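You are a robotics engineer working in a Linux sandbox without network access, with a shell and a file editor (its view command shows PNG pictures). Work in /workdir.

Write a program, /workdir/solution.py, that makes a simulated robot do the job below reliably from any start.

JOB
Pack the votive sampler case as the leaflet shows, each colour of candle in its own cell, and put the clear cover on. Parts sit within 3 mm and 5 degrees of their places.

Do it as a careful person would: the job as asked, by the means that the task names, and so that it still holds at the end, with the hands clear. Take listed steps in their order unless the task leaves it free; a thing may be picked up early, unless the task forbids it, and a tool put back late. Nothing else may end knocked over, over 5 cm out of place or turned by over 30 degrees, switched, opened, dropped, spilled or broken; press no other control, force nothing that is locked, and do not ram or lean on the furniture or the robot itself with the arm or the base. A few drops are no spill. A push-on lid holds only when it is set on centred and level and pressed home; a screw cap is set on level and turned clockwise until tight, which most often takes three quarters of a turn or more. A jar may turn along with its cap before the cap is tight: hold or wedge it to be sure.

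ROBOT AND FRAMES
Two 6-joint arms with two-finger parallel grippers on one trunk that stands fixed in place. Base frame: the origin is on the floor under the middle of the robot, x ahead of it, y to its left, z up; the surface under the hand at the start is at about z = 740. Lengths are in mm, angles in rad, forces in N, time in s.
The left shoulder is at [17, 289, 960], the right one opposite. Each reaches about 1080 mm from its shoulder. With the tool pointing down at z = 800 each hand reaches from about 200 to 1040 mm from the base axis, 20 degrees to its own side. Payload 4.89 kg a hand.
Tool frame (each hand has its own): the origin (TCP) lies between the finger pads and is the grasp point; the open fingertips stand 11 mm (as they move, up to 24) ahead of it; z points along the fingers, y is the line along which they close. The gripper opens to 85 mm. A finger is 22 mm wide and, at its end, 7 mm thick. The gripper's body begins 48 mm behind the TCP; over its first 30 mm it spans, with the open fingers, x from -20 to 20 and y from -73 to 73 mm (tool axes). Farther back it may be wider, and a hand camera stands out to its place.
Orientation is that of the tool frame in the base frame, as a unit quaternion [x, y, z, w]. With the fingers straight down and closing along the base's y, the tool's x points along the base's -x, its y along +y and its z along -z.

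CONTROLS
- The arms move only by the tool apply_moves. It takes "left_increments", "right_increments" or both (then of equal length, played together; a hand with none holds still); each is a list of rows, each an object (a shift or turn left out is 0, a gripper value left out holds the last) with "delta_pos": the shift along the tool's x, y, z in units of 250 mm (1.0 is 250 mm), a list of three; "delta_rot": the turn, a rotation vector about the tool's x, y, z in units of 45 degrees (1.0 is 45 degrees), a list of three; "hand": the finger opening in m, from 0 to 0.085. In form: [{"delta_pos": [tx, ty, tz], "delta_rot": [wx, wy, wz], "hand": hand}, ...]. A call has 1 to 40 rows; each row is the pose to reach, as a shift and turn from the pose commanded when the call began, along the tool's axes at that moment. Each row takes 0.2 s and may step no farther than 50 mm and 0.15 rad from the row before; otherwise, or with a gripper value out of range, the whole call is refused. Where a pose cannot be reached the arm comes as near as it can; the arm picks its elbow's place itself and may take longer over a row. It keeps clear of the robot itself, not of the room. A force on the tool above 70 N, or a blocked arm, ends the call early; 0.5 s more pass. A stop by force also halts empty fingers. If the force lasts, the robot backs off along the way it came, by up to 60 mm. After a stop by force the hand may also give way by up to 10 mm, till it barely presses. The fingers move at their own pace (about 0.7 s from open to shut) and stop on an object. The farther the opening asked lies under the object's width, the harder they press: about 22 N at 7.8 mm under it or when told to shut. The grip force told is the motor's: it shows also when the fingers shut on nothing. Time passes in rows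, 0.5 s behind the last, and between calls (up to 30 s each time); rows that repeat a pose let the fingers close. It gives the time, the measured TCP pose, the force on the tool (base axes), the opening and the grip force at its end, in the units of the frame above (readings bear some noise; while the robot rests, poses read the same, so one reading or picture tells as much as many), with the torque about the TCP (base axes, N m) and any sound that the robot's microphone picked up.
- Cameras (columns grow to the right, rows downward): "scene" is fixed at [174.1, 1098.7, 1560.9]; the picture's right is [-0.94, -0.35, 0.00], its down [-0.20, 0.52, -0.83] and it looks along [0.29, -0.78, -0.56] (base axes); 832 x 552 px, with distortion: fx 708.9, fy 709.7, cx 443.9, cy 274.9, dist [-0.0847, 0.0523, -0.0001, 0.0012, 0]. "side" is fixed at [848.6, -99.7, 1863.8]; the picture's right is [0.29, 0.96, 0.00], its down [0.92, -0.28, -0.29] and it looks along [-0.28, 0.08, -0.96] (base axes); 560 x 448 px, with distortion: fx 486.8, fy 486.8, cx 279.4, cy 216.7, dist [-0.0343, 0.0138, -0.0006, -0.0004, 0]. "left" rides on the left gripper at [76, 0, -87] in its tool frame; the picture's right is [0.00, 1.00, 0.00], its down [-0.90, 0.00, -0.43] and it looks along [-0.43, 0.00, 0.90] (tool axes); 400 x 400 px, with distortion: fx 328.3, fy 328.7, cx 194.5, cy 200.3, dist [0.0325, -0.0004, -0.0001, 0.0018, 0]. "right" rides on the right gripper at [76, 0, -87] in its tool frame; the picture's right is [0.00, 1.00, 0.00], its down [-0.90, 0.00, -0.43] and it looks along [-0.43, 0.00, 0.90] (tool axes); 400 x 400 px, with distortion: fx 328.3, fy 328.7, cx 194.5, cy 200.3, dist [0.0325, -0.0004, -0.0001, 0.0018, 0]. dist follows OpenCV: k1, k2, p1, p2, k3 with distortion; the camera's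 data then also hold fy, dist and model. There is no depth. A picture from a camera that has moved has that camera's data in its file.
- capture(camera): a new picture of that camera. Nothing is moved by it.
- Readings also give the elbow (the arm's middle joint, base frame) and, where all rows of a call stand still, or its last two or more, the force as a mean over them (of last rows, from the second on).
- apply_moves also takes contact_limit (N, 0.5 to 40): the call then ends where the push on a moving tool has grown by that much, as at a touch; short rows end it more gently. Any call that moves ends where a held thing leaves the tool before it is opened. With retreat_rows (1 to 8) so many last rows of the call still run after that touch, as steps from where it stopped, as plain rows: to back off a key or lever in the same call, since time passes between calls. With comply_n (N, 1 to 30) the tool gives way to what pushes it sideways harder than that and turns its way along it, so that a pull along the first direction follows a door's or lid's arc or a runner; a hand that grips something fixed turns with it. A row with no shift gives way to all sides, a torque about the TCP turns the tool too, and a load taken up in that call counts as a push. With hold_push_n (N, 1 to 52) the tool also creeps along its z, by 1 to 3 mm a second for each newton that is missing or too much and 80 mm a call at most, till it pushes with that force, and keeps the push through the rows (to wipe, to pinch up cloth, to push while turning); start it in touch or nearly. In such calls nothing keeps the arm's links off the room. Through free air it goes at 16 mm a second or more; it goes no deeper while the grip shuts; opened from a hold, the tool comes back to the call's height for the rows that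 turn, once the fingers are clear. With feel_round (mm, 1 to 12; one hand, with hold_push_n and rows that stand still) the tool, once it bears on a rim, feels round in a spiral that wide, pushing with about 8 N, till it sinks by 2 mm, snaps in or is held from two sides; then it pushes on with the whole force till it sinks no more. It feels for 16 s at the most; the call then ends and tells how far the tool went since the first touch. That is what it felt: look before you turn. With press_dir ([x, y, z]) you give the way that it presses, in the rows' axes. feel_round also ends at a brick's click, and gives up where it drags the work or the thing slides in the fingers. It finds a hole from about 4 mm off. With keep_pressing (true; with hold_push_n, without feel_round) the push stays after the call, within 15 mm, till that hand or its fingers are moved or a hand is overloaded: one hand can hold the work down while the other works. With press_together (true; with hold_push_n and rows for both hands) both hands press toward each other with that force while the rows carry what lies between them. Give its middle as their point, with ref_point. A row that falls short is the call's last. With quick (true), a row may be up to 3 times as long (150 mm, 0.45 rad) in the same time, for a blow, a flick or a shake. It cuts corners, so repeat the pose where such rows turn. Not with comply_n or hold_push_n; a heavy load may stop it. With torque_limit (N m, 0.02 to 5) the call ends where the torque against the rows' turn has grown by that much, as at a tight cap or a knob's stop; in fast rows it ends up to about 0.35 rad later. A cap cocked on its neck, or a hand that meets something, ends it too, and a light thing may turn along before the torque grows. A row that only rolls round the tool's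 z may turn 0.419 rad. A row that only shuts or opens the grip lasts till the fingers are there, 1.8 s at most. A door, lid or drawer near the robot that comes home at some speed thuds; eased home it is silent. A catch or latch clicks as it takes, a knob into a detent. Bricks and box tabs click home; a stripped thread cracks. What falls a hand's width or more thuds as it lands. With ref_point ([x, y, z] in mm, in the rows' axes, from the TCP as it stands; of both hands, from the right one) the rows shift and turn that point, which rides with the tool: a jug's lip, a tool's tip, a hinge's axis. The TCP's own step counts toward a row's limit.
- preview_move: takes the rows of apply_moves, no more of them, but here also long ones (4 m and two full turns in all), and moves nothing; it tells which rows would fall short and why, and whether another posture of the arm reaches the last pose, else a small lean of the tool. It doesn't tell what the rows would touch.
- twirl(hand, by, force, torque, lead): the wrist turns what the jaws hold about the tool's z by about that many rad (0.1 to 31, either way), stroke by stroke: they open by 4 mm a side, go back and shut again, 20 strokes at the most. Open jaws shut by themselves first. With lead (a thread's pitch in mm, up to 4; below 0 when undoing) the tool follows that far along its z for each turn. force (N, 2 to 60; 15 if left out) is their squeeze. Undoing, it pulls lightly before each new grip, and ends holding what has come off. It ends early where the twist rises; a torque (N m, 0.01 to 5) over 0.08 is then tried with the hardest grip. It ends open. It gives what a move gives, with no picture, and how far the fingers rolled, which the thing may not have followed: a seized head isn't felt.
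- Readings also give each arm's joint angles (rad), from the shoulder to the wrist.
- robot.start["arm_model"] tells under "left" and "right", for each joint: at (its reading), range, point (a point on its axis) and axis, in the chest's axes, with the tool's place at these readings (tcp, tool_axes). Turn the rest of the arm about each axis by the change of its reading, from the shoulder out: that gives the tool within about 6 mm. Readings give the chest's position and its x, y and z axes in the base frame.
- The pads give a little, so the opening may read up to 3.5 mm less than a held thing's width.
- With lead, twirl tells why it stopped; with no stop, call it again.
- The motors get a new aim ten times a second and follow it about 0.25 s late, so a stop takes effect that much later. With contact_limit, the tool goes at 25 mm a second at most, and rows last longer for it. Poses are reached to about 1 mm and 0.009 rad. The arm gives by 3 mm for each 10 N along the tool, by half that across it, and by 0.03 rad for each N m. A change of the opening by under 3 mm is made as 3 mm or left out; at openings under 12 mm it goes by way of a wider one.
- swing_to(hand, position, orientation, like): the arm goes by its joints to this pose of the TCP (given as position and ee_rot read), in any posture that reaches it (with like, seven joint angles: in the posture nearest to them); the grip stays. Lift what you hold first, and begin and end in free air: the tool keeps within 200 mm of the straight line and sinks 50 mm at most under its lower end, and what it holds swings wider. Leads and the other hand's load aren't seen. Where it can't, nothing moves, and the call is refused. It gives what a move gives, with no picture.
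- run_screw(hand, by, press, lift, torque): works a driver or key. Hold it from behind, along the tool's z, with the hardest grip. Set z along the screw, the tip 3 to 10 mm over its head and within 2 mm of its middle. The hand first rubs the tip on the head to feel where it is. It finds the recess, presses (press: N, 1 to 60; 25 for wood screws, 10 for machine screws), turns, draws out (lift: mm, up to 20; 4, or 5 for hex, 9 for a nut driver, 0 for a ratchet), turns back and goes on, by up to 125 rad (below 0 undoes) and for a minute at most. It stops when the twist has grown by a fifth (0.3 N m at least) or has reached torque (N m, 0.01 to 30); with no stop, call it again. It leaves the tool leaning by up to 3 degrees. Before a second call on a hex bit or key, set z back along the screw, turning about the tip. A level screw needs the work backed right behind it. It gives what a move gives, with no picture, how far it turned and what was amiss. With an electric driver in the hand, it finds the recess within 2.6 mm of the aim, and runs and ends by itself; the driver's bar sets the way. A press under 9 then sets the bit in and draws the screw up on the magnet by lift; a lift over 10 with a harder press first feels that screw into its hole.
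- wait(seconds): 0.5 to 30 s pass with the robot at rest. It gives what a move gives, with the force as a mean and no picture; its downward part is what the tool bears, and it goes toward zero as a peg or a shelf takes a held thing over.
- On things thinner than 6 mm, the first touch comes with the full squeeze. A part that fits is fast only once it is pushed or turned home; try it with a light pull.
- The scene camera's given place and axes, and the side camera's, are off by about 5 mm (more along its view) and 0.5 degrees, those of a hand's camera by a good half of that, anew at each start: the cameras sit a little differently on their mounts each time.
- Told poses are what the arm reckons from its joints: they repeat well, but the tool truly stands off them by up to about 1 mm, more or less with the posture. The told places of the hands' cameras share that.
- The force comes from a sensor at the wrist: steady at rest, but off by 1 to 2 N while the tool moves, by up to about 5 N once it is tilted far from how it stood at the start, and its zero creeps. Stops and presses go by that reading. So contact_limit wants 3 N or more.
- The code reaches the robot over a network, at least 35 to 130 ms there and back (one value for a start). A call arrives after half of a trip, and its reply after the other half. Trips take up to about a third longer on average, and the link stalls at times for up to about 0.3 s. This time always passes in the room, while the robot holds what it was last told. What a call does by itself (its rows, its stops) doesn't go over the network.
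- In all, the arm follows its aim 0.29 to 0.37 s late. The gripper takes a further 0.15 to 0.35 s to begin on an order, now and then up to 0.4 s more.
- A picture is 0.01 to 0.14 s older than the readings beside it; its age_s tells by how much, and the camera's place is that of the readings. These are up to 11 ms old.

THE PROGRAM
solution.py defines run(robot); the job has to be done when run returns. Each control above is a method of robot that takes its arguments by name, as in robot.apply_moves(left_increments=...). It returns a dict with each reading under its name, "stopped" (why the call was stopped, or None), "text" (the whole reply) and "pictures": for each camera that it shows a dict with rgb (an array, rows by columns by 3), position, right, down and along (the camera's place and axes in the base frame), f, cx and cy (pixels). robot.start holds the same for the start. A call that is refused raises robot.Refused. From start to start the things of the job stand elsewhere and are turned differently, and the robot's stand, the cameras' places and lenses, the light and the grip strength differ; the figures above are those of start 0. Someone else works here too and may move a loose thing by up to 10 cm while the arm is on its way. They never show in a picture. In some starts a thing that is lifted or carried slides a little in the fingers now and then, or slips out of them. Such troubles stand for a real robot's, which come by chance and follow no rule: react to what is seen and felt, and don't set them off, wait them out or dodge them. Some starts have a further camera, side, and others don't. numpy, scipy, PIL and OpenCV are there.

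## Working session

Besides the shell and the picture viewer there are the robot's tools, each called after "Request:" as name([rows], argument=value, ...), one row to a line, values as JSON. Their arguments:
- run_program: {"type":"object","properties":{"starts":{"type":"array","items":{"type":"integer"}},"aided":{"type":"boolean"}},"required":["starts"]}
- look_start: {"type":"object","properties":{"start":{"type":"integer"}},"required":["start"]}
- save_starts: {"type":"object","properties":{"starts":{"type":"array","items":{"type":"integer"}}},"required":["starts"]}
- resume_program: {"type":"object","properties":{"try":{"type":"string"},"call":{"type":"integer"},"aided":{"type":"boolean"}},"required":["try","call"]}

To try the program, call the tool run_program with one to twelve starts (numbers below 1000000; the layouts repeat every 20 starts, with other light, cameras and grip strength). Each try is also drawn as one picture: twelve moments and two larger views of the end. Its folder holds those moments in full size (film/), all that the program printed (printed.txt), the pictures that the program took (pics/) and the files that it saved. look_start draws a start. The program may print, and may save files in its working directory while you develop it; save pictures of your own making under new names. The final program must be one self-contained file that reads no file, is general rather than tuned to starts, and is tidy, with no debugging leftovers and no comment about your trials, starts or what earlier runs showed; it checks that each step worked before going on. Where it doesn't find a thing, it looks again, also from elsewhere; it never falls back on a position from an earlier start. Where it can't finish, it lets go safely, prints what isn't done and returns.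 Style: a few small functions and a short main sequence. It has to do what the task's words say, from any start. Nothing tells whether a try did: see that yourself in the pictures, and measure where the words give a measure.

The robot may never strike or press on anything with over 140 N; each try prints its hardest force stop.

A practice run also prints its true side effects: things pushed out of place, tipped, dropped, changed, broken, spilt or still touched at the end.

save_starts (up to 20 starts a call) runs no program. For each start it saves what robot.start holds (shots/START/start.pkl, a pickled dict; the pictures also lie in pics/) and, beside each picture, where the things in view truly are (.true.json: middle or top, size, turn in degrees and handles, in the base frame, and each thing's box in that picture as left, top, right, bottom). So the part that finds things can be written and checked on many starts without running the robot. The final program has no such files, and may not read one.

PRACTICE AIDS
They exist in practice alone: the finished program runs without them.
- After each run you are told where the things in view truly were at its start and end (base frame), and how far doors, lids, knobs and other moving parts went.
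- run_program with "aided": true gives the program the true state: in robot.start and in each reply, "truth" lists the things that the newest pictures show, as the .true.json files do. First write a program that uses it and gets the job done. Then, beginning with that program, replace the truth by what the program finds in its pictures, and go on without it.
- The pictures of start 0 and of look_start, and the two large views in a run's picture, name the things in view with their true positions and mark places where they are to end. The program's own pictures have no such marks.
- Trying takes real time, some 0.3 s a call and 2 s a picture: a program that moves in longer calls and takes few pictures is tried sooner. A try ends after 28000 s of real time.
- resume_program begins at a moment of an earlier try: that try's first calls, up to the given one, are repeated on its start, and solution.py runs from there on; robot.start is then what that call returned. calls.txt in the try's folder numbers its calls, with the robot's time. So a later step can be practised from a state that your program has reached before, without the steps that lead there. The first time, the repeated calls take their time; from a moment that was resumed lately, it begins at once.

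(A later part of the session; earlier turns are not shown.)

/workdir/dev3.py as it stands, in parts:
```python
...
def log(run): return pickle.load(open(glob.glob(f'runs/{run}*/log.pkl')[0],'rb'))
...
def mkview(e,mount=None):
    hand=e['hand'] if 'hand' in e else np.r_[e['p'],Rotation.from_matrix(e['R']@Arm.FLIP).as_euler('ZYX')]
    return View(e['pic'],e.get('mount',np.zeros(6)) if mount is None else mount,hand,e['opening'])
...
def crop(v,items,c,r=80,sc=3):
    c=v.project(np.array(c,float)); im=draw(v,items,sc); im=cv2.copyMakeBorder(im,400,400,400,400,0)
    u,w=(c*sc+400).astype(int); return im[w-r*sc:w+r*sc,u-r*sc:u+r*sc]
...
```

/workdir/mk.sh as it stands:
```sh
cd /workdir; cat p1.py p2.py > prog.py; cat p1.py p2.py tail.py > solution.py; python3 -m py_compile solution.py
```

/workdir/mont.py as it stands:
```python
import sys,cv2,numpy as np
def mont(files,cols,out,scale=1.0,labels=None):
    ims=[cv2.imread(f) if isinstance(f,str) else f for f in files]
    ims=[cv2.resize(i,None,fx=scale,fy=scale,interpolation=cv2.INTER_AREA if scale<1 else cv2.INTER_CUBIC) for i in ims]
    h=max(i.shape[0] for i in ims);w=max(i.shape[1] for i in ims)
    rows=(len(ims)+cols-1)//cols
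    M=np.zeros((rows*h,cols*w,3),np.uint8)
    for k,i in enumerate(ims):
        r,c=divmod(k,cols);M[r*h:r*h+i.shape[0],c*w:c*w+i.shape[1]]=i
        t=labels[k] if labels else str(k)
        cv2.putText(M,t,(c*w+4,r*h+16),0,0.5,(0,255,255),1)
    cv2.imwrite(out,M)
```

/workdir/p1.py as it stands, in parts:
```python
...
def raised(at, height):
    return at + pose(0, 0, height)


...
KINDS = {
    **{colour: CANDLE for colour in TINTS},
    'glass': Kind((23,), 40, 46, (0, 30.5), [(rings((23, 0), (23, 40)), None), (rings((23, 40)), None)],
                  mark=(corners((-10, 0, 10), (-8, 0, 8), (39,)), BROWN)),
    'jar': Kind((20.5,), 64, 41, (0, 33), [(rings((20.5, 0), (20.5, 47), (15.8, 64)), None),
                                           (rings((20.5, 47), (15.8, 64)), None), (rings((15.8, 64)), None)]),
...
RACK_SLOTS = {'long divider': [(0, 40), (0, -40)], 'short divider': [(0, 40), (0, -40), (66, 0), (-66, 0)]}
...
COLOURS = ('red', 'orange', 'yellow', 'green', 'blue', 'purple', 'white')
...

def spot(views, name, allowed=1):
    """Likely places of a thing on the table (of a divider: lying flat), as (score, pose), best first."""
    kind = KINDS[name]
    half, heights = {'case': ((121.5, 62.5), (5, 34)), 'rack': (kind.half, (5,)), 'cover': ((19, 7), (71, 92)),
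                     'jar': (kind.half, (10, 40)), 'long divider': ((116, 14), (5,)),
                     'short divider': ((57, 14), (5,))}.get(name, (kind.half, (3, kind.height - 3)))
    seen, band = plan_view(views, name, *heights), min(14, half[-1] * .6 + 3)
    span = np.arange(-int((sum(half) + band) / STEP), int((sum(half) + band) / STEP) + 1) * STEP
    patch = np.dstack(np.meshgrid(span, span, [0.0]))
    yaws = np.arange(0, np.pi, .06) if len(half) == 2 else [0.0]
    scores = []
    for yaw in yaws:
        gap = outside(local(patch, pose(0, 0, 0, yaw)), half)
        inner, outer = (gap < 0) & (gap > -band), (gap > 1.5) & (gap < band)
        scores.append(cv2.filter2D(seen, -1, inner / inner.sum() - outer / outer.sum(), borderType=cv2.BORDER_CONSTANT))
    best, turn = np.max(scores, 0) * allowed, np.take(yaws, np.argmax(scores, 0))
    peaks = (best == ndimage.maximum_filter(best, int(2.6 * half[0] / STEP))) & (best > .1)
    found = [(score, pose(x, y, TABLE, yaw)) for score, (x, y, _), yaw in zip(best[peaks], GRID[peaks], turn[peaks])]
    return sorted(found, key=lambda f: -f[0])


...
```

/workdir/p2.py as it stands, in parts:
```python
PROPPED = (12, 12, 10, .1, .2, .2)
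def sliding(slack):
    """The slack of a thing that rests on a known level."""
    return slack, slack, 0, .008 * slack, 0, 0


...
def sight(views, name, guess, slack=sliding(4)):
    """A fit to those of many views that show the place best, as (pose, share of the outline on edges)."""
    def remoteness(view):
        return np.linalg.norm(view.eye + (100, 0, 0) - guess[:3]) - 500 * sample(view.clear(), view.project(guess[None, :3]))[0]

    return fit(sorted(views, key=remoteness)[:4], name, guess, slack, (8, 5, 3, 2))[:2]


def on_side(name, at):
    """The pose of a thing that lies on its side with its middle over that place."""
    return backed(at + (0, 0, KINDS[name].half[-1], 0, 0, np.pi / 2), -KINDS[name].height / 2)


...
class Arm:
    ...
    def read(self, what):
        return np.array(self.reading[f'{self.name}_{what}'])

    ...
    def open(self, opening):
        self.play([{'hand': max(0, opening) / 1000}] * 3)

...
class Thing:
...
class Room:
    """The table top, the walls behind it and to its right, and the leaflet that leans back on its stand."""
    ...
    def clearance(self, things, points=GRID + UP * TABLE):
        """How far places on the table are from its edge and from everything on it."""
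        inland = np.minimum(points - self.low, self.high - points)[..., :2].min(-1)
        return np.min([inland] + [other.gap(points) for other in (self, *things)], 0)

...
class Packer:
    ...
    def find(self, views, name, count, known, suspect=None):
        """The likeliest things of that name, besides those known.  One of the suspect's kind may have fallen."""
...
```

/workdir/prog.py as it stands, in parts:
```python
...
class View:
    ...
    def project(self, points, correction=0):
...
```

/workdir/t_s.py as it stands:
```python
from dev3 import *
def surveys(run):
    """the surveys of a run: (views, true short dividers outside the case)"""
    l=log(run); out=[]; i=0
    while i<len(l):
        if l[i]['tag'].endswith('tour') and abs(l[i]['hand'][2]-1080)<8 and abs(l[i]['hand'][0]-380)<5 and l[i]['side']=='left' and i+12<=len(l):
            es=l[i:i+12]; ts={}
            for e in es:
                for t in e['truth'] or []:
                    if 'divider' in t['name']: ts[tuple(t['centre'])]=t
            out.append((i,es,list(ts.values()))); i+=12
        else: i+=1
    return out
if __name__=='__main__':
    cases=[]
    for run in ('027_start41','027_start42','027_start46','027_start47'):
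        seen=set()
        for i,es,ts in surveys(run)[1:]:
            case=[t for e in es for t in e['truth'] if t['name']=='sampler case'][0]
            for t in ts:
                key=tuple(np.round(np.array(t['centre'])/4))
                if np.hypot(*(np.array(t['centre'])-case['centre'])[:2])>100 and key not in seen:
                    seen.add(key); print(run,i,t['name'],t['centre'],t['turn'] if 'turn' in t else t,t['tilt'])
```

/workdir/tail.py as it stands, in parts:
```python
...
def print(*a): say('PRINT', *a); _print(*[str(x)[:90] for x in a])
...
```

View /workdir/v/a.png

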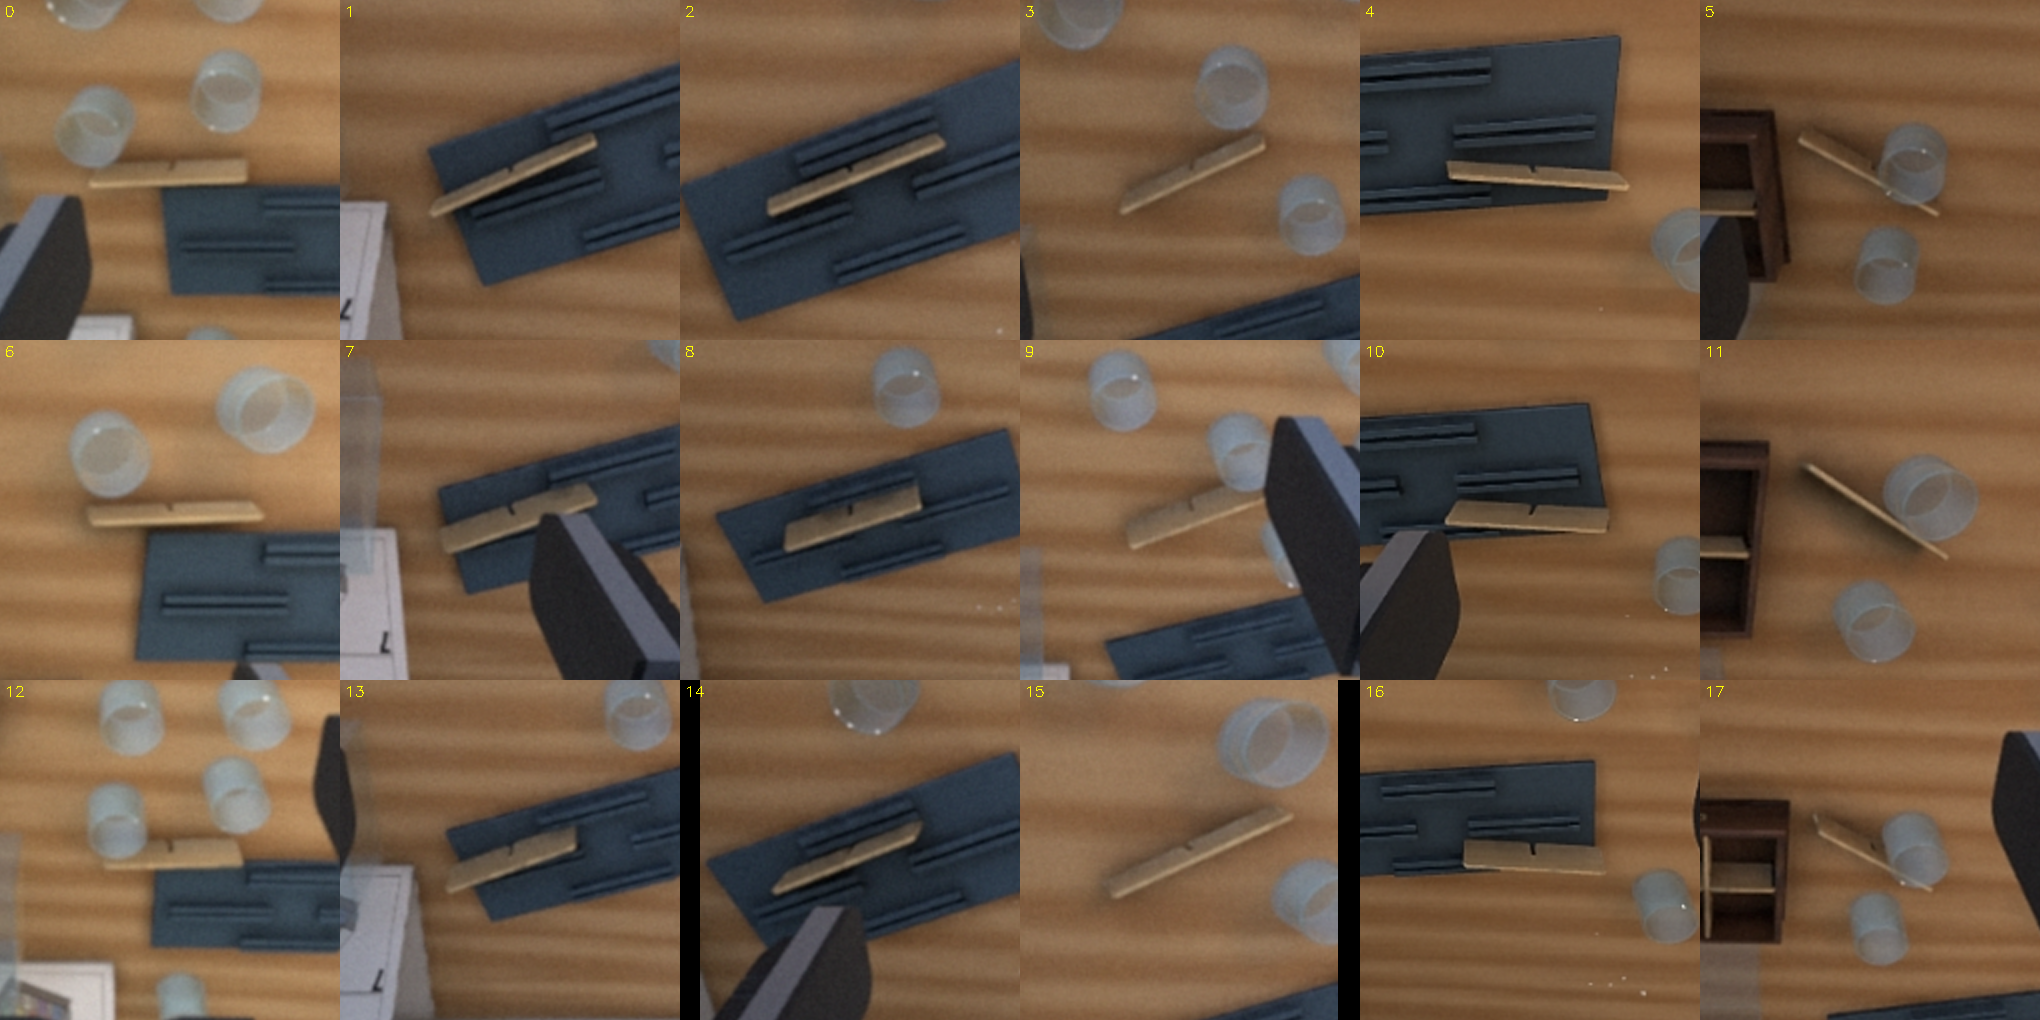

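```bash
cd /workdir; cat > t_s3.py <<'E'
from t_s import *
import os
out=[]
for f in sorted(glob.glob('runs/0[12]*/log.pkl')):
    run=f.split('/')[1]
    if int(run[:3])<13: continue
    try: S=surveys(run)
    except Exception as e: print(run,'skip',repr(e)[:50]); continue
    if not S or not S[0][2]: continue
    seen={tuple(np.round(np.array(t['centre'])/5)) for t in S[0][2] if t['tilt']<3}
    first=[np.array(t['centre']) for t in S[0][2] if t['tilt']<3]
    for i,es,ts in S:
        case=[t for e in es for t in e['truth'] if t['name']=='sampler case'][0]
        for t in ts:
            c=np.array(t['centre'])
            if np.hypot(*(c-case['centre'])[:2])>70 and all(np.linalg.norm(c-p)>8 for p in first):
                first.append(c)
                if run[:9] in ('024_start',) and t['tilt']==0: continue
                out.append(dict(run=run,i=i,es=[{k:e[k] for k in ('pic','hand','opening','mount')} for e in es],t=t,ts=ts)); print(len(out)-1,run,i,t['name'],c,t['yaw'],t['tilt'])
pickle.dump(out,open('strays.pkl','wb'))
E
OMP_NUM_THREADS=1 python3 t_s3.py; grep -h "resting?" runs/01[3-9]*/trace.txt runs/02[0-4]*/trace.txt | grep -v divider | awk '{print $5, $(NF-7), $0}' | sed -E 's/.*resting\? #[0-9]+ //' | cut -c1-150 | head -50
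```

```text
0 013_start42 46 short divider [ 360.  470. 1057.] 0.0 0
1 013_start42 46 short divider [ 629.  479. 1057.] 0.0 0
2 013_start42 46 short divider [ 759.  260. 1057.] 0.0 0
3 013_start42 46 short divider [ 499.  300. 1057.] 0.0 0
4 013_start42 46 short divider [ 599.   90. 1057.] 0.0 0
5 013_start42 46 short divider [ 339.  140. 1056.] 0.0 0
6 013_start42 46 short divider [ 319.  370. 1037.] 0.0 0
7 013_start51 62 short divider [651. 218. 741.] -96.0 90
8 019_start40 22 long divider [858. 261. 741.] -90.0 90
9 019_start40 34 long divider [870. 262. 741.] -90.0 90
10 019_start40 46 long divider [887. 260. 741.] -90.0 90
11 019_start40 88 long divider [879. 261. 741.] -94.0 90
12 019_start40 120 short divider [764. 194. 753.] -92.0 80
13 019_start40 144 short divider [ 357.  470. 1057.] -180.0 0
14 019_start40 144 short divider [ 628.  481. 1058.] 180.0 0
15 019_start40 144 short divider [ 758.  260. 1057.] 180.0 0
16 019_start40 144 short divider [ 498.  300. 1057.] 180.0 0
17 019_start40 144 short divider [ 598.   90. 1057.] 180.0 0
18 019_start40 144 short divider [ 337.  140. 1057.] -180.0 1
19 019_start40 144 short divider [ 318.  370. 1037.] 180.0 0
20 020_start40 22 long divider [866. 261. 741.] -86.0 90
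21 020_start40 46 short divider [771. 195. 752.] -89.0 70
22 020_start40 61 short divider [771. 166. 752.] -89.0 70
23 020_start40 99 short divider [773. 148. 755.] -90.0 89
24 020_start41 22 long divider [842. 310. 741.] -92.0 90
25 020_start41 40 long divider [860. 310. 741.] -98.0 90
26 020_start41 64 short divider [743. 252. 753.] -98.0 87
27 020_start41 85 short divider [741. 238. 752.] -98.0 89
28 020_start41 103 short divider [738. 217. 747.] -98.0 90
29 024_start59 26 short divider [589. 237. 741.] -95.0 90
30 024_start60 26 short divider [774. 192. 753.] -90.0 69
31 024_start60 44 short divider [774. 154. 753.] -89.0 68
32 024_start60 155 short divider [770. 170. 751.] -89.0 76
33 024_start66 26 short divider [846. 217. 752.] -86.0 109
34 024_start66 41 short divider [846. 183. 752.] -86.0 108
35 024_start66 56 short divider [834. 219. 752.] -86.0 108
36 024_start66 71 short divider [835. 186. 752.] -86.0 108
37 024_start66 86 short divider [835. 169. 752.] -87.0 108
38 024_start66 101 short divider [822. 207. 752.] -88.0 109
39 024_start66 116 short divider [822. 170. 752.] -89.0 108
40 024_start66 131 short divider [811. 204. 752.] -89.0 109
41 024_start66 149 short divider [807. 173. 752.] -90.0 109
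42 024_start66 167 short divider [807. 157. 754.] -90.0 105
43 024_start66 185 short divider [807. 191. 755.] -90.0 90
44 025_start66 0 short divider [846. 217. 752.] -86.0 109
45 025_start66 31 short divider [849. 188. 752.] -86.0 109
46 025_start66 49 short divider [853. 173. 752.] -86.0 107
47 025_start66 67 short divider [853. 158. 751.] -89.0 104
48 026_start60 0 short divider [774. 192. 753.] -90.0 69
49 027_start41 34 short divider [808. 217. 747.] -103.0 90
50 027_start41 54 short divider [578. 342. 741.] 151.0 90
51 027_start41 74 short divider [585. 389. 741.] 118.0 90
52 027_start41 94 short divider [698. 207. 754.] -88.0 0
53 027_start42 34 short divider [823. 246. 760.] -66.0 0
54 027_start42 141 short divider [805. 305. 760.] -68.0 0
55 027_start42 177 short divider [835. 230. 751.] -71.0 90
56 027_start42 197 short divider [745. 192. 741.] 140.0 90
57 027_start42 217 short divider [653. 258. 754.] -63.0 0
58 027_start46 34 short divider [846. 356. 760.] -94.0 0
59 027_start47 26 short divider [935. 267. 752.] -79.0 109
60 027_start47 84 short divider [943. 235. 752.] -79.0 109
61 027_start47 104 short divider [690. 230. 754.] -123.0 10
glass (387.6 128.9 740.0 | 0.1 0.0 0.0) -> (368.0 130.9 763.0 | 83.5 0.0 90.0) 0.69  err [-1.   0.6  0. ] tilt 90
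glass (467.0 202.3 740.0 | 0.9 0.0 0.0) -> (446.6 212.6 763.0 | 67.7 0.0 90.0) 0.67 
jar (620.6 -319.5 740.0 | 3.8 0.0 0.0) -> (592.4 -317.0 760.5 | 84.0 0.0 90.0) 0.60 
glass (481.9 103.2 740.0 | 0.0 0.0 0.0) -> (501.4 98.6 763.0 | -102.5 0.0 90.0) 0.77  err [-0.8  0.8  0. ] tilt 90
red (651.9 -448.5 740.0 | 0.1 0.0 0.0) -> (679.6 -458.0 758.5 | -105.2 0.0 90.0) 0.81  err [-0.3  0.4  0.5] tilt 88
cover (710.1 608.0 740.0 | 88.6 0.0 0.0) -> (714.4 606.8 740.0 | 83.4 0.0 0.0) 0.32 
cover (710.0 608.7 740.0 | 88.2 0.0 0.0) -> (715.8 614.0 740.0 | 84.7 0.0 0.0) 0.29 
cover (709.9 608.1 740.0 | 88.4 0.0 0.0) -> (715.3 614.2 740.0 | 78.9 0.0 0.0) 0.26 
cover (710.3 608.0 740.0 | 87.9 0.0 0.0) -> (714.5 614.2 740.0 | 83.0 0.0 0.0) 0.37 
cover (710.1 608.3 740.0 | 88.6 0.0 0.0) -> (715.3 614.0 740.0 | 83.7 0.0 0.0) 0.29 
cover (709.9 608.0 740.0 | 88.3 0.0 0.0) -> (715.8 613.4 740.0 | 84.8 0.0 0.0) 0.29 
cover (710.0 608.4 740.0 | 88.9 0.0 0.0) -> (713.4 613.6 740.0 | 87.6 0.0 0.0) 0.31 
cover (709.9 608.7 740.0 | 88.4 0.0 0.0) -> (714.9 613.9 740.0 | 81.0 0.0 0.0) 0.27 
cover (709.8 608.2 740.0 | 88.6 0.0 0.0) -> (708.1 606.4 740.0 | 89.4 0.0 0.0) 0.22 
cover (710.2 608.3 740.0 | 88.4 0.0 0.0) -> (710.3 604.7 740.0 | 100.7 0.0 0.0) 0.29 
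cover (709.9 607.9 740.0 | 88.9 0.0 0.0) -> (716.0 606.6 740.0 | 86.7 0.0 0.0) 0.28 
glass (757.2 168.9 740.0 | 0.0 0.0 0.0) -> (762.9 167.5 745.3 | -5.1 -15.5 1.1) 0.83  err [ 0.3  0.7 -0.4] tilt 15
cover (569.8 608.5 740.0 | 93.6 0.0 0.0) -> (569.9 604.4 740.0 | 108.0 0.0 0.0) 0.28 
cover (751.3 608.4 740.0 | 88.3 0.0 0.0) -> (752.7 616.0 740.0 | 79.0 0.0 0.0) 0.26 
cover (569.6 608.8 740.0 | 93.0 0.0 0.0) -> (558.6 628.7 733.5 | 88.8 -13.9 9.5) 0.31 
cover (751.5 608.4 740.0 | 88.2 0.0 0.0) -> (751.8 615.8 740.0 | 76.8 0.0 0.0) 0.29 
cover (570.3 608.9 740.0 | 91.2 0.0 0.0) -> (566.2 611.4 740.0 | 91.9 0.0 0.0) 0.26 
cover (751.5 608.4 740.0 | 88.6 0.0 0.0) -> (752.0 615.3 740.0 | 73.6 0.0 0.0) 0.30 
cover (751.5 608.3 740.0 | 88.5 0.0 0.0) -> (750.9 615.2 740.0 | 79.7 0.0 0.0) 0.26 
cover (570.2 609.1 740.0 | 91.4 0.0 0.0) -> (568.7 610.2 740.0 | 104.8 0.0 0.0) 0.25 
cover (751.3 608.5 740.0 | 88.2 0.0 0.0) -> (750.0 615.3 740.0 | 88.9 0.0 0.0) 0.38 
cover (569.6 608.5 740.0 | 91.5 0.0 0.0) -> (568.4 605.6 740.0 | 112.7 0.0 0.0) 0.33 
cover (751.4 608.9 740.0 | 88.4 0.0 0.0) -> (752.3 615.7 740.0 | 78.0 0.0 0.0) 0.30 
cover (739.5 -26.8 740.0 | 95.3 0.0 0.0) -> (713.5 -23.9 756.0 | 95.6 1.2 11.0) 0.73 
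cover (870.2 283.0 740.0 | 168.4 0.0 0.0) -> (852.5 276.4 776.3 | 180.5 6.2 3.8) 0.66 
cover (874.0 284.0 740.0 | 171.9 0.0 0.0) -> (853.6 279.2 776.6 | 180.4 7.1 1.9) 0.67 
cover (499.0 -4.0 740.0 | 82.5 0.0 0.0) -> (495.4 7.8 775.0 | 85.9 -6.6 0.6) 0.23 
cover (701.8 -2.8 740.0 | 85.9 0.0 0.0) -> (678.7 -9.7 755.3 | 84.7 3.1 10.0) 0.71 
cover (700.0 -7.0 740.0 | 85.9 0.0 0.0) -> (678.8 -7.3 755.6 | 85.4 1.5 10.0) 0.69 
cover (481.0 -97.0 740.0 | 151.3 0.0 0.0) -> (480.3 -88.3 740.0 | 166.8 0.0 0.0) 0.34 
cover (504.7 39.2 740.0 | 79.3 0.0 0.0) -> (543.7 37.0 734.9 | 87.6 3.4 -15.7) 0.21 
cover (643.0 44.0 740.0 | 103.1 0.0 0.0) -> (650.3 38.1 740.0 | 92.1 0.0 0.0) 0.44 
cover (502.0 38.0 740.0 | 79.1 0.0 0.0) -> (507.7 43.6 740.0 | 80.6 0.0 0.0) 0.24 
cover (504.0 39.0 740.0 | 80.5 0.0 0.0) -> (511.1 32.7 740.0 | 66.5 0.0 0.0) 0.31 
cover (502.0 38.0 740.0 | 79.1 0.0 0.0) -> (507.5 37.2 740.0 | 82.0 0.0 0.0) 0.29 
cover (643.0 44.0 740.0 | 96.3 0.0 0.0) -> (661.0 50.0 708.7 | 92.5 1.9 -3.6) 0.31 
cover (502.8 -9.2 740.0 | 83.0 0.0 0.0) -> (507.1 -13.2 740.0 | 81.0 0.0 0.0) 0.27 
cover (502.0 38.0 740.0 | 79.1 0.0 0.0) -> (510.2 35.1 740.0 | 61.8 0.0 0.0) 0.25 
cover (502.0 86.0 740.0 | 79.1 0.0 0.0) -> (490.9 89.0 789.2 | 84.1 0.9 0.2) 0.30 
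cover (504.1 39.4 740.0 | 80.4 0.0 0.0) -> (511.9 34.2 740.0 | 66.1 0.0 0.0) 0.29 
cover (505.0 86.0 740.0 | 96.3 0.0 0.0) -> (505.5 93.3 740.0 | 99.6 0.0 0.0) 0.27 
cover (502.0 38.0 740.0 | 79.1 0.0 0.0) -> (510.2 39.1 740.0 | 64.9 0.0 0.0) 0.28 
cover (504.1 38.6 740.0 | 79.7 0.0 0.0) -> (515.5 33.6 740.0 | 74.0 0.0 0.0) 0.27 
cover (502.0 38.0 740.0 | 79.1 0.0 0.0) -> (508.9 35.5 740.0 | 66.4 0.0 0.0) 0.29 
cover (643.0 44.0 740.0 | 103.1 0.0 0.0) -> (646.4 40.6 740.0 | 91.3 0.0 0.0) 0.30 
```

```bash
cd /workdir; python3 - <<'E'
p=open('p1.py').read()
old=p[p.index("def spot(views"):p.index("    seen, band = plan_view")]
p=p.replace(old,'''def spot(views, name, allowed=1, edge=0):
    """Likely places of a thing, as (score, pose), best first: of a divider, lying flat or with its edge at that height."""
    kind = KINDS[name]
    half, heights = {'case': ((121.5, 62.5), (5, 34)), 'rack': (kind.half, (5,)), 'cover': ((19, 7), (71, 92)),
                     'jar': (kind.half, (10, 40))}.get(name, (kind.half, (3, kind.height - 3)))
    if name in RACK_SLOTS:
        half, heights = ((half[0], 2), (edge,)) if edge else ((half[0], 14), (5,))
''')
open('p1.py','w').write(p)
E
sh mk.sh; cat > t_s4.py <<'E'
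from dev3 import *
import sys,time
D=[d for d in pickle.load(open('strays.pkl','rb')) if d['t']['centre'][2]<800]
D=[d for d in D if not (d['run'] in('024_start66','025_start66') and d['i']>30)]
class R: start={}
def one(d):
    views=[mkview(e) for e in d['es']]; t=d['t']; name=t['name']; c=np.array(t['centre'])
    if 'known' not in d:
        P=Packer(R); P.room=Room(views); known=[]
        for n,k in (('case',1),('rack',1),('cover',1),*[(c_,1) for c_ in COLOURS],('glass',7),('jar',1)): known+=P.find(views,n,k,known)
        d['known'],d['room']=known,P.room
    others=[x for x in d['known'] if x.name!='rack']
    allowed=d['room'].clearance(others)>KINDS[name].half[-1]/2
    res=[]
    for edge in (0,28,34):
        for k,(s,at) in enumerate(spot(views,name,allowed,edge)[:12]):
            g=raised(at,edge-28) if edge else on_side(name,at)
            a,q=sight(views,name,g,PROPPED)
            dist=np.linalg.norm((Thing(name,a).middle-c)[:2])
            other=min([np.linalg.norm((Thing(name,a).middle-x['centre'])[:2]) for x in d['ts'] if x is not t and x['centre']!=t['centre']]+[999])
            res.append((round(q,2),edge,k,round(float(s),2),'T' if dist<10 else 'o' if other<10 else '-'))
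    res.sort(reverse=True)
    return d,'%s %d %s tilt %d z %d: %s'%(d['run'],d['i'],name[:5],t['tilt'],c[2],' '.join('%s%.2f(e%d#%d %.2f)'%(r[4],r[0],r[1],r[2],r[3]) for r in res[:5]))
if __name__=='__main__':
    from multiprocessing import Pool
    out=[]
    for d,s in Pool(2).imap(one,D): print(s,flush=True); out.append(d)
    pickle.dump(out,open('strays2.pkl','wb'))
E
time OMP_NUM_THREADS=1 python3 t_s4.py
```

```text
013_start51 62 short tilt 90 z 741: T0.93(e0#0 0.43) o0.89(e34#0 0.33) o0.89(e28#0 0.25) -0.69(e0#10 0.29) -0.67(e34#2 0.18)
019_start40 22 long  tilt 90 z 741: -0.94(e34#0 0.64) -0.94(e28#0 0.73) T0.91(e0#0 0.46) -0.63(e0#2 0.30) -0.62(e28#2 0.15)
019_start40 34 long  tilt 90 z 741: -0.95(e34#0 0.66) -0.95(e28#0 0.73) T0.94(e0#0 0.56) -0.75(e34#1 0.19) -0.67(e34#2 0.14)
019_start40 46 long  tilt 90 z 741: T0.95(e0#0 0.49) -0.92(e34#0 0.66) -0.91(e28#0 0.73) -0.66(e28#1 0.14) -0.65(e0#2 0.31)
019_start40 88 long  tilt 90 z 741: -0.94(e28#0 0.74) T0.94(e0#0 0.51) -0.93(e34#0 0.67) -0.67(e34#2 0.14) -0.64(e28#2 0.14)
019_start40 120 short tilt 80 z 753: -0.82(e34#0 0.67) o0.80(e34#1 0.32) o0.80(e28#1 0.42) -0.80(e28#0 0.74) -0.65(e0#9 0.28)
020_start40 22 long  tilt 90 z 741: T0.92(e0#0 0.50) -0.91(e28#0 0.73) -0.90(e34#0 0.66) -0.70(e28#3 0.14) -0.63(e34#2 0.15)
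020_start40 46 short tilt 70 z 752: T0.93(e0#0 0.46) -0.89(e34#0 0.69) -0.89(e28#0 0.77) o0.77(e28#1 0.36) -0.67(e0#8 0.31)
020_start40 61 short tilt 70 z 752: T0.94(e0#0 0.59) -0.88(e28#0 0.76) -0.83(e34#0 0.67) o0.75(e34#2 0.32) o0.75(e28#1 0.39)
020_start40 99 short tilt 89 z 755: T0.94(e0#6 0.31) -0.89(e34#0 0.65) -0.87(e28#0 0.76) o0.79(e34#1 0.35) o0.79(e28#2 0.34)
020_start41 22 long  tilt 90 z 741: T0.93(e0#0 0.49) -0.88(e28#2 0.17) -0.81(e34#0 0.30) -0.81(e28#0 0.18) -0.76(e34#3 0.12)
020_start41 40 long  tilt 90 z 741: T0.95(e0#0 0.56) -0.91(e28#3 0.12) -0.82(e34#0 0.26) -0.82(e28#1 0.18) -0.70(e34#2 0.12)
020_start41 64 short tilt 87 z 753: o0.88(e28#0 0.28) T0.87(e0#1 0.34) -0.78(e34#3 0.18) o0.78(e34#0 0.41) -0.73(e28#8 0.14)
020_start41 85 short tilt 89 z 752: -0.88(e34#0 0.33) T0.88(e0#0 0.39) o0.82(e28#0 0.37) o0.74(e34#1 0.32) -0.74(e0#11 0.28)
020_start41 103 short tilt 90 z 747: T0.91(e0#0 0.45) o0.81(e28#0 0.35) o0.79(e34#0 0.36) -0.75(e28#5 0.18) -0.74(e0#3 0.33)
024_start59 26 short tilt 90 z 741: T0.91(e0#0 0.40) -0.87(e34#0 0.37) -0.81(e28#0 0.32) o0.78(e34#1 0.36) -0.74(e28#4 0.20)
024_start60 26 short tilt 69 z 753: T0.91(e0#0 0.52) o0.88(e34#0 0.30) o0.87(e28#0 0.40) -0.71(e0#6 0.30) -0.65(e0#10 0.27)
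024_start60 44 short tilt 68 z 753: T0.94(e0#0 0.63) o0.80(e28#0 0.40) -0.66(e0#6 0.30) -0.62(e28#6 0.15) -0.62(e0#11 0.27)
024_start60 155 short tilt 76 z 751: T0.93(e0#0 0.62) -0.88(e28#2 0.24) o0.81(e34#0 0.37) o0.80(e28#0 0.38) -0.78(e34#2 0.25)
024_start66 26 short tilt 109 z 752: -0.95(e34#0 0.45) -0.95(e28#0 0.46) -0.88(e28#1 0.38) o0.81(e28#2 0.25) -0.78(e28#4 0.22)
025_start66 0 short tilt 109 z 752: -0.86(e34#2 0.26) -0.85(e28#0 0.45) -0.82(e34#0 0.49) -0.82(e28#3 0.24) o0.79(e34#1 0.31)
026_start60 0 short tilt 69 z 753: T0.89(e0#0 0.52) o0.86(e28#0 0.39) o0.82(e34#0 0.29) -0.75(e34#5 0.16) -0.72(e28#5 0.16)
027_start41 34 short tilt 90 z 747: T0.92(e0#0 0.55) -0.84(e28#0 0.24) -0.78(e34#1 0.28) -0.73(e0#11 0.28) -0.70(e34#10 0.14)
027_start41 54 short tilt 90 z 741: -0.96(e34#5 0.15) T0.87(e0#0 0.54) -0.84(e28#1 0.19) -0.75(e0#11 0.28) -0.72(e34#6 0.15)
027_start41 74 short tilt 90 z 741: -0.88(e28#1 0.22) T0.87(e0#0 0.54) -0.69(e0#3 0.32) -0.69(e0#2 0.33) -0.68(e0#10 0.28)
027_start41 94 short tilt 0 z 754: T0.90(e34#1 0.23) T0.90(e28#0 0.32) -0.85(e34#4 0.17) -0.85(e28#1 0.23) -0.71(e34#11 0.14)
027_start42 34 short tilt 0 z 760: T0.93(e34#2 0.22) T0.93(e28#6 0.16) -0.92(e34#0 0.23) -0.89(e28#2 0.21) -0.61(e0#8 0.29)
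027_start42 141 short tilt 0 z 760: T0.94(e34#0 0.24) T0.94(e28#3 0.18) -0.86(e28#0 0.24) -0.65(e28#4 0.17) -0.65(e0#7 0.30)
027_start42 177 short tilt 90 z 751: T0.94(e0#0 0.45) -0.93(e28#2 0.21) -0.82(e34#0 0.23) -0.73(e0#9 0.29) -0.64(e34#3 0.19)
027_start42 197 short tilt 90 z 741: -0.94(e28#2 0.22) T0.93(e0#0 0.57) -0.68(e28#6 0.16) -0.66(e0#8 0.29) -0.62(e28#3 0.20)
027_start42 217 short tilt 0 z 754: -0.92(e34#3 0.22) T0.86(e28#0 0.42) T0.85(e34#0 0.26) -0.70(e0#3 0.32) -0.68(e0#8 0.29)
027_start46 34 short tilt 0 z 760: T0.94(e34#1 0.31) T0.94(e28#4 0.19) -0.89(e28#0 0.38) -0.86(e28#5 0.19) -0.81(e0#9 0.26)
027_start47 26 short tilt 109 z 752: T0.89(e0#0 0.42) -0.78(e28#0 0.42) -0.77(e34#0 0.36) o0.74(e34#1 0.32) -0.72(e34#4 0.22)
027_start47 84 short tilt 109 z 752: T0.98(e0#0 0.64) -0.88(e28#0 0.37) -0.80(e34#0 0.31) -0.77(e34#8 0.12) -0.77(e28#8 0.13)
027_start47 104 short tilt 10 z 754: -0.91(e34#2 0.25) -0.82(e28#2 0.33) -0.81(e34#10 0.12) -0.79(e28#10 0.13) -0.77(e0#5 0.32)
real	3m25.024s
user	6m28.669s
sys	0m5.829s
```

```bash
cd /workdir; rm -f v/a.png; cat > t_s5.py <<'E'
from dev3 import *
D=pickle.load(open('strays2.pkl','rb'))
ims=[]
for k in (1,5,9,15,19,23,24,25,28,30,31,34):
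    d=D[k]; views=[mkview(e) for e in d['es']]; t=d['t']; name=t['name']; c=np.array(t['centre'])
    others=[x for x in d['known'] if x.name!='rack']
    allowed=d['room'].clearance(others)>KINDS[name].half[-1]/2
    res=[]
    for edge in (28,34):
        for j,(s,at) in enumerate(spot(views,name,allowed,edge)[:6]):
            a,q=sight(views,name,raised(at,edge-28),PROPPED)
            if np.linalg.norm((Thing(name,a).middle-c)[:2])>10: res.append((q,a))
    q,a=max(res,key=lambda r:r[0])
    print(k,d['run'],name,c,'%.2f'%q,a[:3],np.degrees(a[3:]))
    v=min(views,key=lambda v: np.linalg.norm(v.project(a[:3])-200))
    ims.append(crop(v,[(name,a)],a[:3],r=110,sc=2))
mont(ims,4,'v/a.png')
E
OMP_NUM_THREADS=1 python3 t_s5.py
```

```text
1 019_start40 long divider [858. 261. 741.] 0.94 [644.54 610.94 734.73] [-1.26 -4.11 10.74]
5 019_start40 short divider [764. 194. 753.] 0.82 [704.07 610.38 735.96] [-1.97 -5.98 10.37]
9 020_start40 short divider [773. 148. 755.] 0.89 [695.14 604.46 756.17] [ 1.43  4.47 10.98]
15 024_start59 short divider [589. 237. 741.] 0.87 [343.6  152.22 749.35] [89.83  0.68 -2.79]
19 024_start66 short divider [846. 217. 752.] 0.95 [347.66 178.78 726.07] [89.06  0.83 -5.42]
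23 027_start41 short divider [578. 342. 741.] 0.96 [248.58 -50.22 748.52] [89.88  0.08  3.79]
24 027_start41 short divider [585. 389. 741.] 0.88 [248.29 -35.32 749.77] [89.81 -3.39  3.67]
25 027_start41 short divider [698. 207. 754.] 0.85 [248.67 146.05 752.48] [89.92 -1.25  3.78]
28 027_start42 short divider [835. 230. 751.] 0.93 [247.78  21.11 740.31] [90.19  0.7   4.28]
30 027_start42 short divider [653. 258. 754.] 0.92 [247.51  12.83 738.6 ] [90.27  1.54  4.18]
31 027_start46 short divider [846. 356. 760.] 0.89 [346.75 181.52 725.6 ] [87.64 16.48 -3.88]
34 027_start47 short divider [690. 230. 754.] 0.91 [344.29 -71.33 738.81] [89.7   0.88 -4.18]
```

View /workdir/v/a.png

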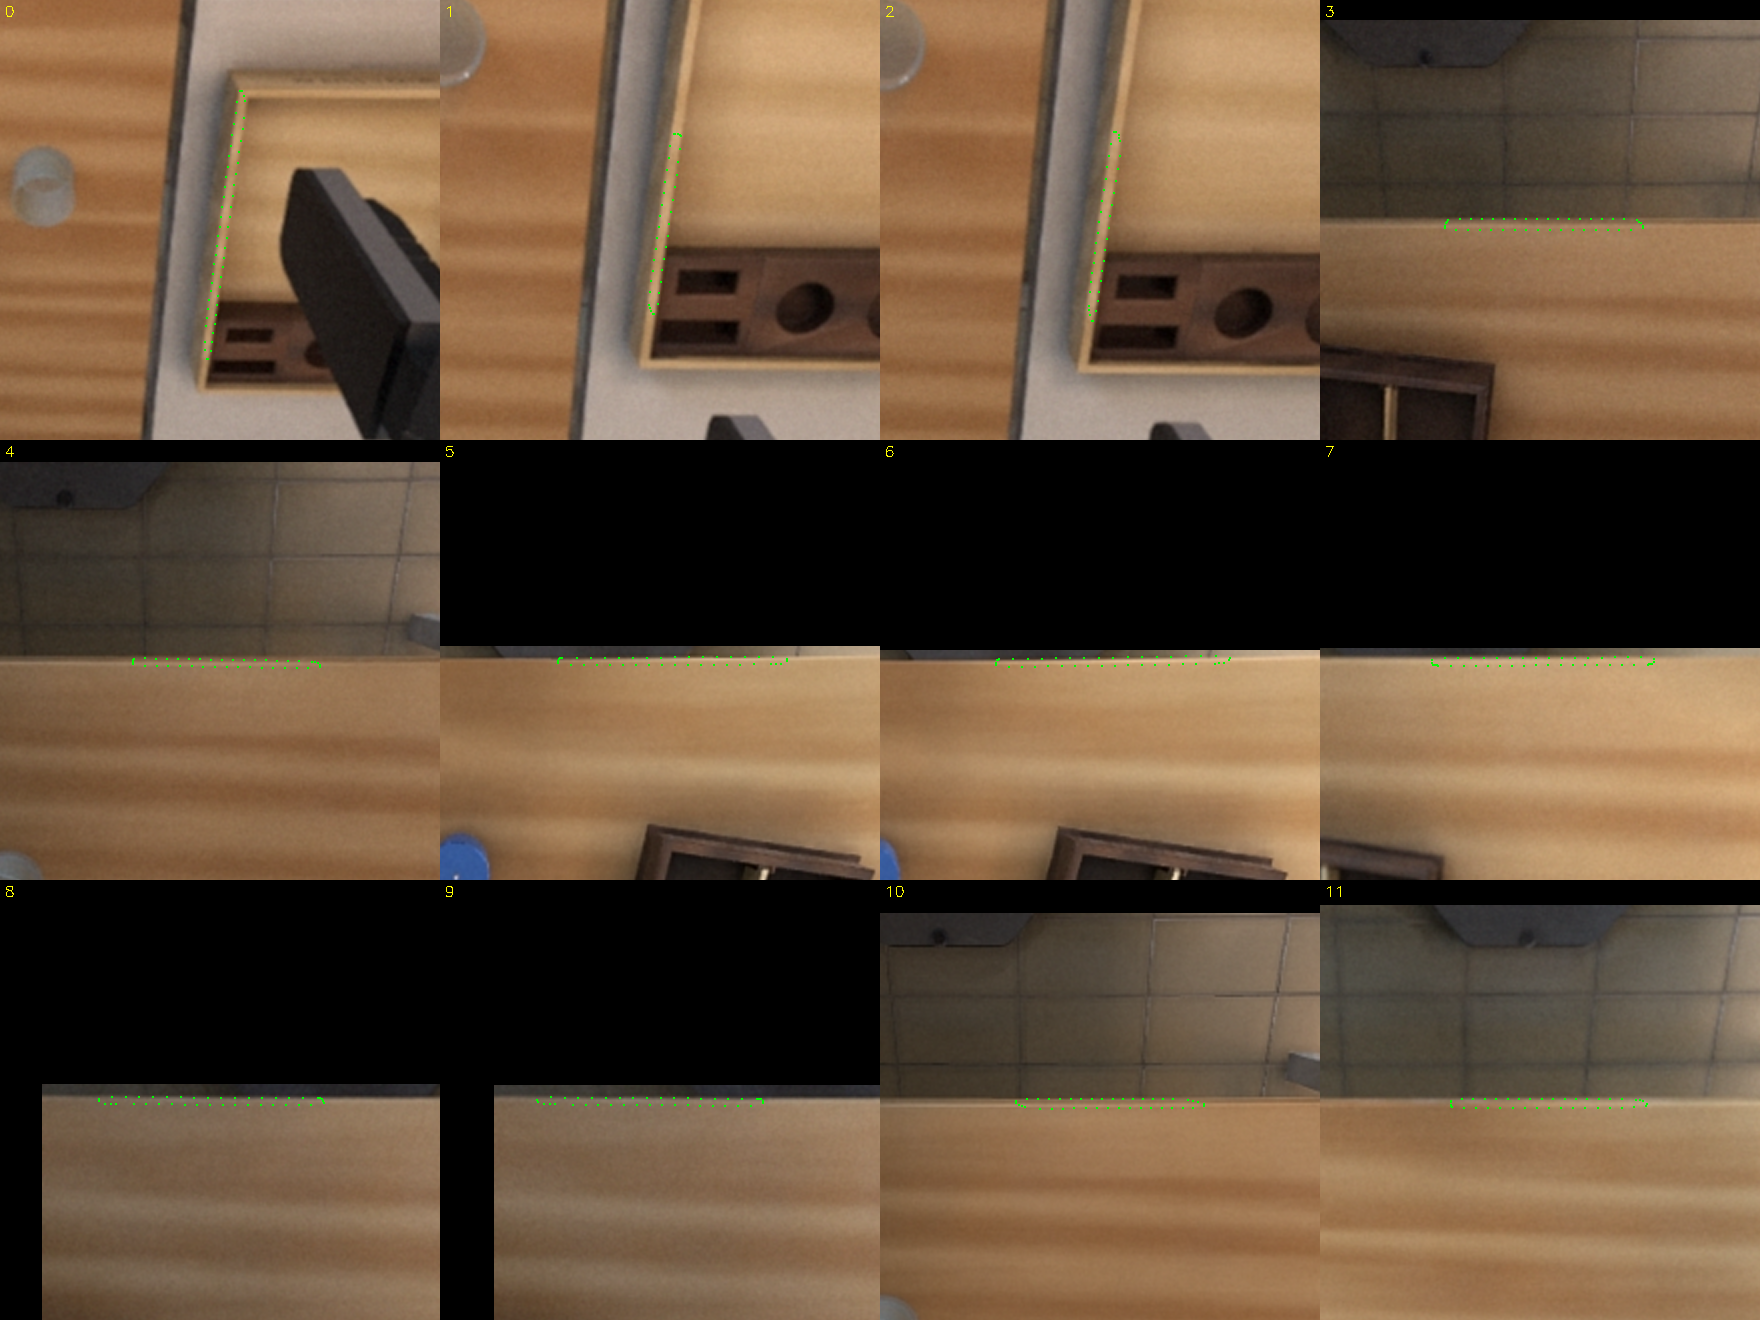

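```bash
cd /workdir; cat > t_s4.py <<'E'
from dev3 import *
import sys,time
D=pickle.load(open('strays2.pkl','rb'))
def one(d):
    views=[mkview(e) for e in d['es']]; t=d['t']; name=t['name']; c=np.array(t['centre'])
    l=log(d['run'].replace('025_','024_').replace('026_','024_')); first=[mkview(e) for e in l[:12]]
    for v in first: v.mount=[w.mount for w,e in zip(views,l[:12]) if e['side']==[x for x in l[:12] if x['pic'] is v.picture][0]['side']][0]
    others=[x for x in d['known'] if x.name!='rack']
    allowed=d['room'].clearance(others)>KINDS[name].half[-1]/2
    res=[]
    for edge in (0,28,34):
        for k,(s,at) in enumerate(spot(views,name,allowed,edge)[:12]):
            g=raised(at,edge-28) if edge else on_side(name,at)
            a,q=sight(views,name,g,PROPPED)
            q0=sight(first,name,a,sliding(.1))[1]
            dist=np.linalg.norm((Thing(name,a).middle-c)[:2]); d0=np.linalg.norm((at[:3]-c)[:2])
            res.append((round(q-q0,2),edge,k,round(float(s),2),'T' if dist<10 else 't' if d0<20 else '-',q))
    res.sort(reverse=True)
    f=lambda r:'%s%.2f(e%d#%d %.2f q%.2f)'%(r[4],r[0],r[1],r[2],r[3],r[5])
    return '%s %d %s tilt %d z %d: %s'%(d['run'],d['i'],name[:5],t['tilt'],c[2],' '.join(map(f,res[:3])))+(' ... '+' '.join(f(r) for r in res[3:] if r[4]!='-') if res[0][4]!='T' else '')+' hi %s'%d['room'].high[1]
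if __name__=='__main__':
    from multiprocessing import Pool
    for s in Pool(2).imap(one,D): print(s,flush=True)
E
time OMP_NUM_THREADS=1 python3 t_s4.py
```

```text
013_start51 62 short tilt 90 z 741: T0.78(e0#0 0.43 q0.93) t0.42(e34#4 0.16 q0.59) t0.42(e28#11 0.13 q0.59) hi 512.0
019_start40 22 long  tilt 90 z 741: T0.73(e0#0 0.46 q0.91) -0.13(e34#4 0.11 q0.57) -0.11(e28#3 0.14 q0.18) hi 614.0
019_start40 34 long  tilt 90 z 741: T0.59(e0#0 0.56 q0.94) -0.14(e28#3 0.13 q0.20) -0.11(e0#3 0.30 q0.53) hi 614.0
019_start40 46 long  tilt 90 z 741: T0.93(e0#0 0.49 q0.95) t0.59(e28#1 0.14 q0.66) -0.57(e34#1 0.16 q0.64) hi 611.0
019_start40 88 long  tilt 90 z 741: T0.84(e0#0 0.51 q0.94) -0.47(e34#1 0.16 q0.62) -0.09(e0#2 0.31 q0.50) hi 614.0
019_start40 120 short tilt 80 z 753: -0.28(e34#6 0.17 q0.55) -0.20(e28#6 0.17 q0.50) -0.18(e28#3 0.22 q0.62) ...  hi 611.0
020_start40 22 long  tilt 90 z 741: T0.69(e0#0 0.50 q0.92) t0.31(e28#2 0.14 q0.45) -0.15(e28#3 0.14 q0.70) hi 614.0
020_start40 46 short tilt 70 z 752: T0.83(e0#0 0.46 q0.93) -0.25(e28#8 0.15 q0.33) -0.21(e28#5 0.17 q0.26) hi 614.0
020_start40 61 short tilt 70 z 752: T0.89(e0#0 0.59 q0.94) -0.45(e34#11 0.13 q0.51) -0.30(e28#10 0.13 q0.41) hi 611.0
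020_start40 99 short tilt 89 z 755: T0.87(e0#6 0.31 q0.94) -0.40(e28#10 0.14 q0.47) -0.31(e0#7 0.31 q0.67) hi 614.0
020_start41 22 long  tilt 90 z 741: T0.84(e0#0 0.49 q0.93) -0.40(e28#2 0.17 q0.88) -0.21(e34#3 0.12 q0.76) hi 632.0
020_start41 40 long  tilt 90 z 741: T0.60(e0#0 0.56 q0.95) -0.49(e28#4 0.11 q0.51) -0.48(e34#3 0.11 q0.51) hi 632.0
020_start41 64 short tilt 87 z 753: T0.77(e0#1 0.34 q0.87) -0.52(e28#2 0.23 q0.53) -0.32(e34#8 0.14 q0.33) hi 632.0
020_start41 85 short tilt 89 z 752: T0.78(e0#0 0.39 q0.88) -0.40(e28#6 0.15 q0.40) -0.35(e34#9 0.15 q0.38) hi 632.0
020_start41 103 short tilt 90 z 747: T0.82(e0#0 0.45 q0.91) -0.69(e28#1 0.24 q0.69) -0.30(e34#3 0.17 q0.70) hi 632.0
024_start59 26 short tilt 90 z 741: T0.87(e0#0 0.40 q0.91) t0.45(e28#6 0.14 q0.54) t0.44(e34#5 0.17 q0.54) hi 632.0
024_start60 26 short tilt 69 z 753: T0.87(e0#0 0.52 q0.91) -0.30(e28#10 0.13 q0.46) -0.27(e28#5 0.15 q0.57) hi 560.0
024_start60 44 short tilt 68 z 753: T0.93(e0#0 0.63 q0.94) -0.27(e34#5 0.17 q0.44) -0.27(e28#3 0.17 q0.41) hi 560.0
024_start60 155 short tilt 76 z 751: T0.87(e0#0 0.62 q0.93) -0.57(e28#1 0.25 q0.60) -0.48(e34#1 0.25 q0.48) hi 560.0
024_start66 26 short tilt 109 z 752: -0.44(e34#6 0.13 q0.53) -0.43(e28#10 0.10 q0.53) -0.21(e34#1 0.32 q0.66) ...  hi 632.0
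025_start66 0 short tilt 109 z 752: -0.32(e34#8 0.13 q0.46) -0.24(e34#2 0.26 q0.86) -0.20(e28#3 0.24 q0.82) ...  hi 632.0
026_start60 0 short tilt 69 z 753: T0.81(e0#0 0.52 q0.89) -0.32(e34#2 0.21 q0.33) -0.29(e28#3 0.18 q0.40) hi 563.0
027_start41 34 short tilt 90 z 747: T0.75(e0#0 0.55 q0.92) t0.55(e28#3 0.19 q0.69) t0.51(e34#3 0.17 q0.67) hi 632.0
027_start41 54 short tilt 90 z 741: T0.73(e0#0 0.54 q0.87) T0.62(e28#4 0.15 q0.66) T0.37(e34#7 0.15 q0.47) hi 632.0
027_start41 74 short tilt 90 z 741: T0.69(e0#0 0.54 q0.87) T0.38(e28#6 0.14 q0.57) -0.23(e0#9 0.28 q0.54) hi 629.0
027_start41 94 short tilt 0 z 754: T0.77(e34#1 0.23 q0.90) T0.77(e28#0 0.32 q0.90) -0.29(e34#11 0.14 q0.71) hi 629.0
027_start42 34 short tilt 0 z 760: T0.86(e34#2 0.22 q0.93) T0.86(e28#6 0.16 q0.93) -0.38(e34#11 0.14 q0.45) hi 629.0
027_start42 141 short tilt 0 z 760: T0.79(e28#3 0.18 q0.94) T0.78(e34#0 0.24 q0.94) -0.32(e34#5 0.16 q0.38) hi 623.0
027_start42 177 short tilt 90 z 751: T0.87(e0#0 0.45 q0.94) T0.35(e28#6 0.16 q0.47) -0.32(e34#7 0.17 q0.41) hi 629.0
027_start42 197 short tilt 90 z 741: T0.86(e0#0 0.57 q0.93) t0.50(e28#3 0.20 q0.62) T0.46(e34#5 0.17 q0.55) hi 629.0
027_start42 217 short tilt 0 z 754: T0.73(e28#0 0.42 q0.86) T0.72(e34#0 0.26 q0.85) -0.31(e34#8 0.15 q0.42) hi 623.0
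027_start46 34 short tilt 0 z 760: T0.90(e34#1 0.31 q0.94) T0.90(e28#4 0.19 q0.94) -0.34(e28#5 0.19 q0.86) hi 632.0
027_start47 26 short tilt 109 z 752: T0.72(e0#0 0.42 q0.89) -0.35(e34#9 0.11 q0.40) -0.28(e28#1 0.30 q0.62) hi 632.0
027_start47 84 short tilt 109 z 752: T0.88(e0#0 0.64 q0.98) -0.34(e34#9 0.11 q0.41) -0.32(e34#10 0.11 q0.42) hi 632.0
027_start47 104 short tilt 10 z 754: T0.54(e34#4 0.25 q0.63) T0.52(e28#3 0.32 q0.60) -0.35(e34#11 0.11 q0.44) hi 632.0
real	1m24.540s
user	2m36.207s
sys	0m6.202s
```

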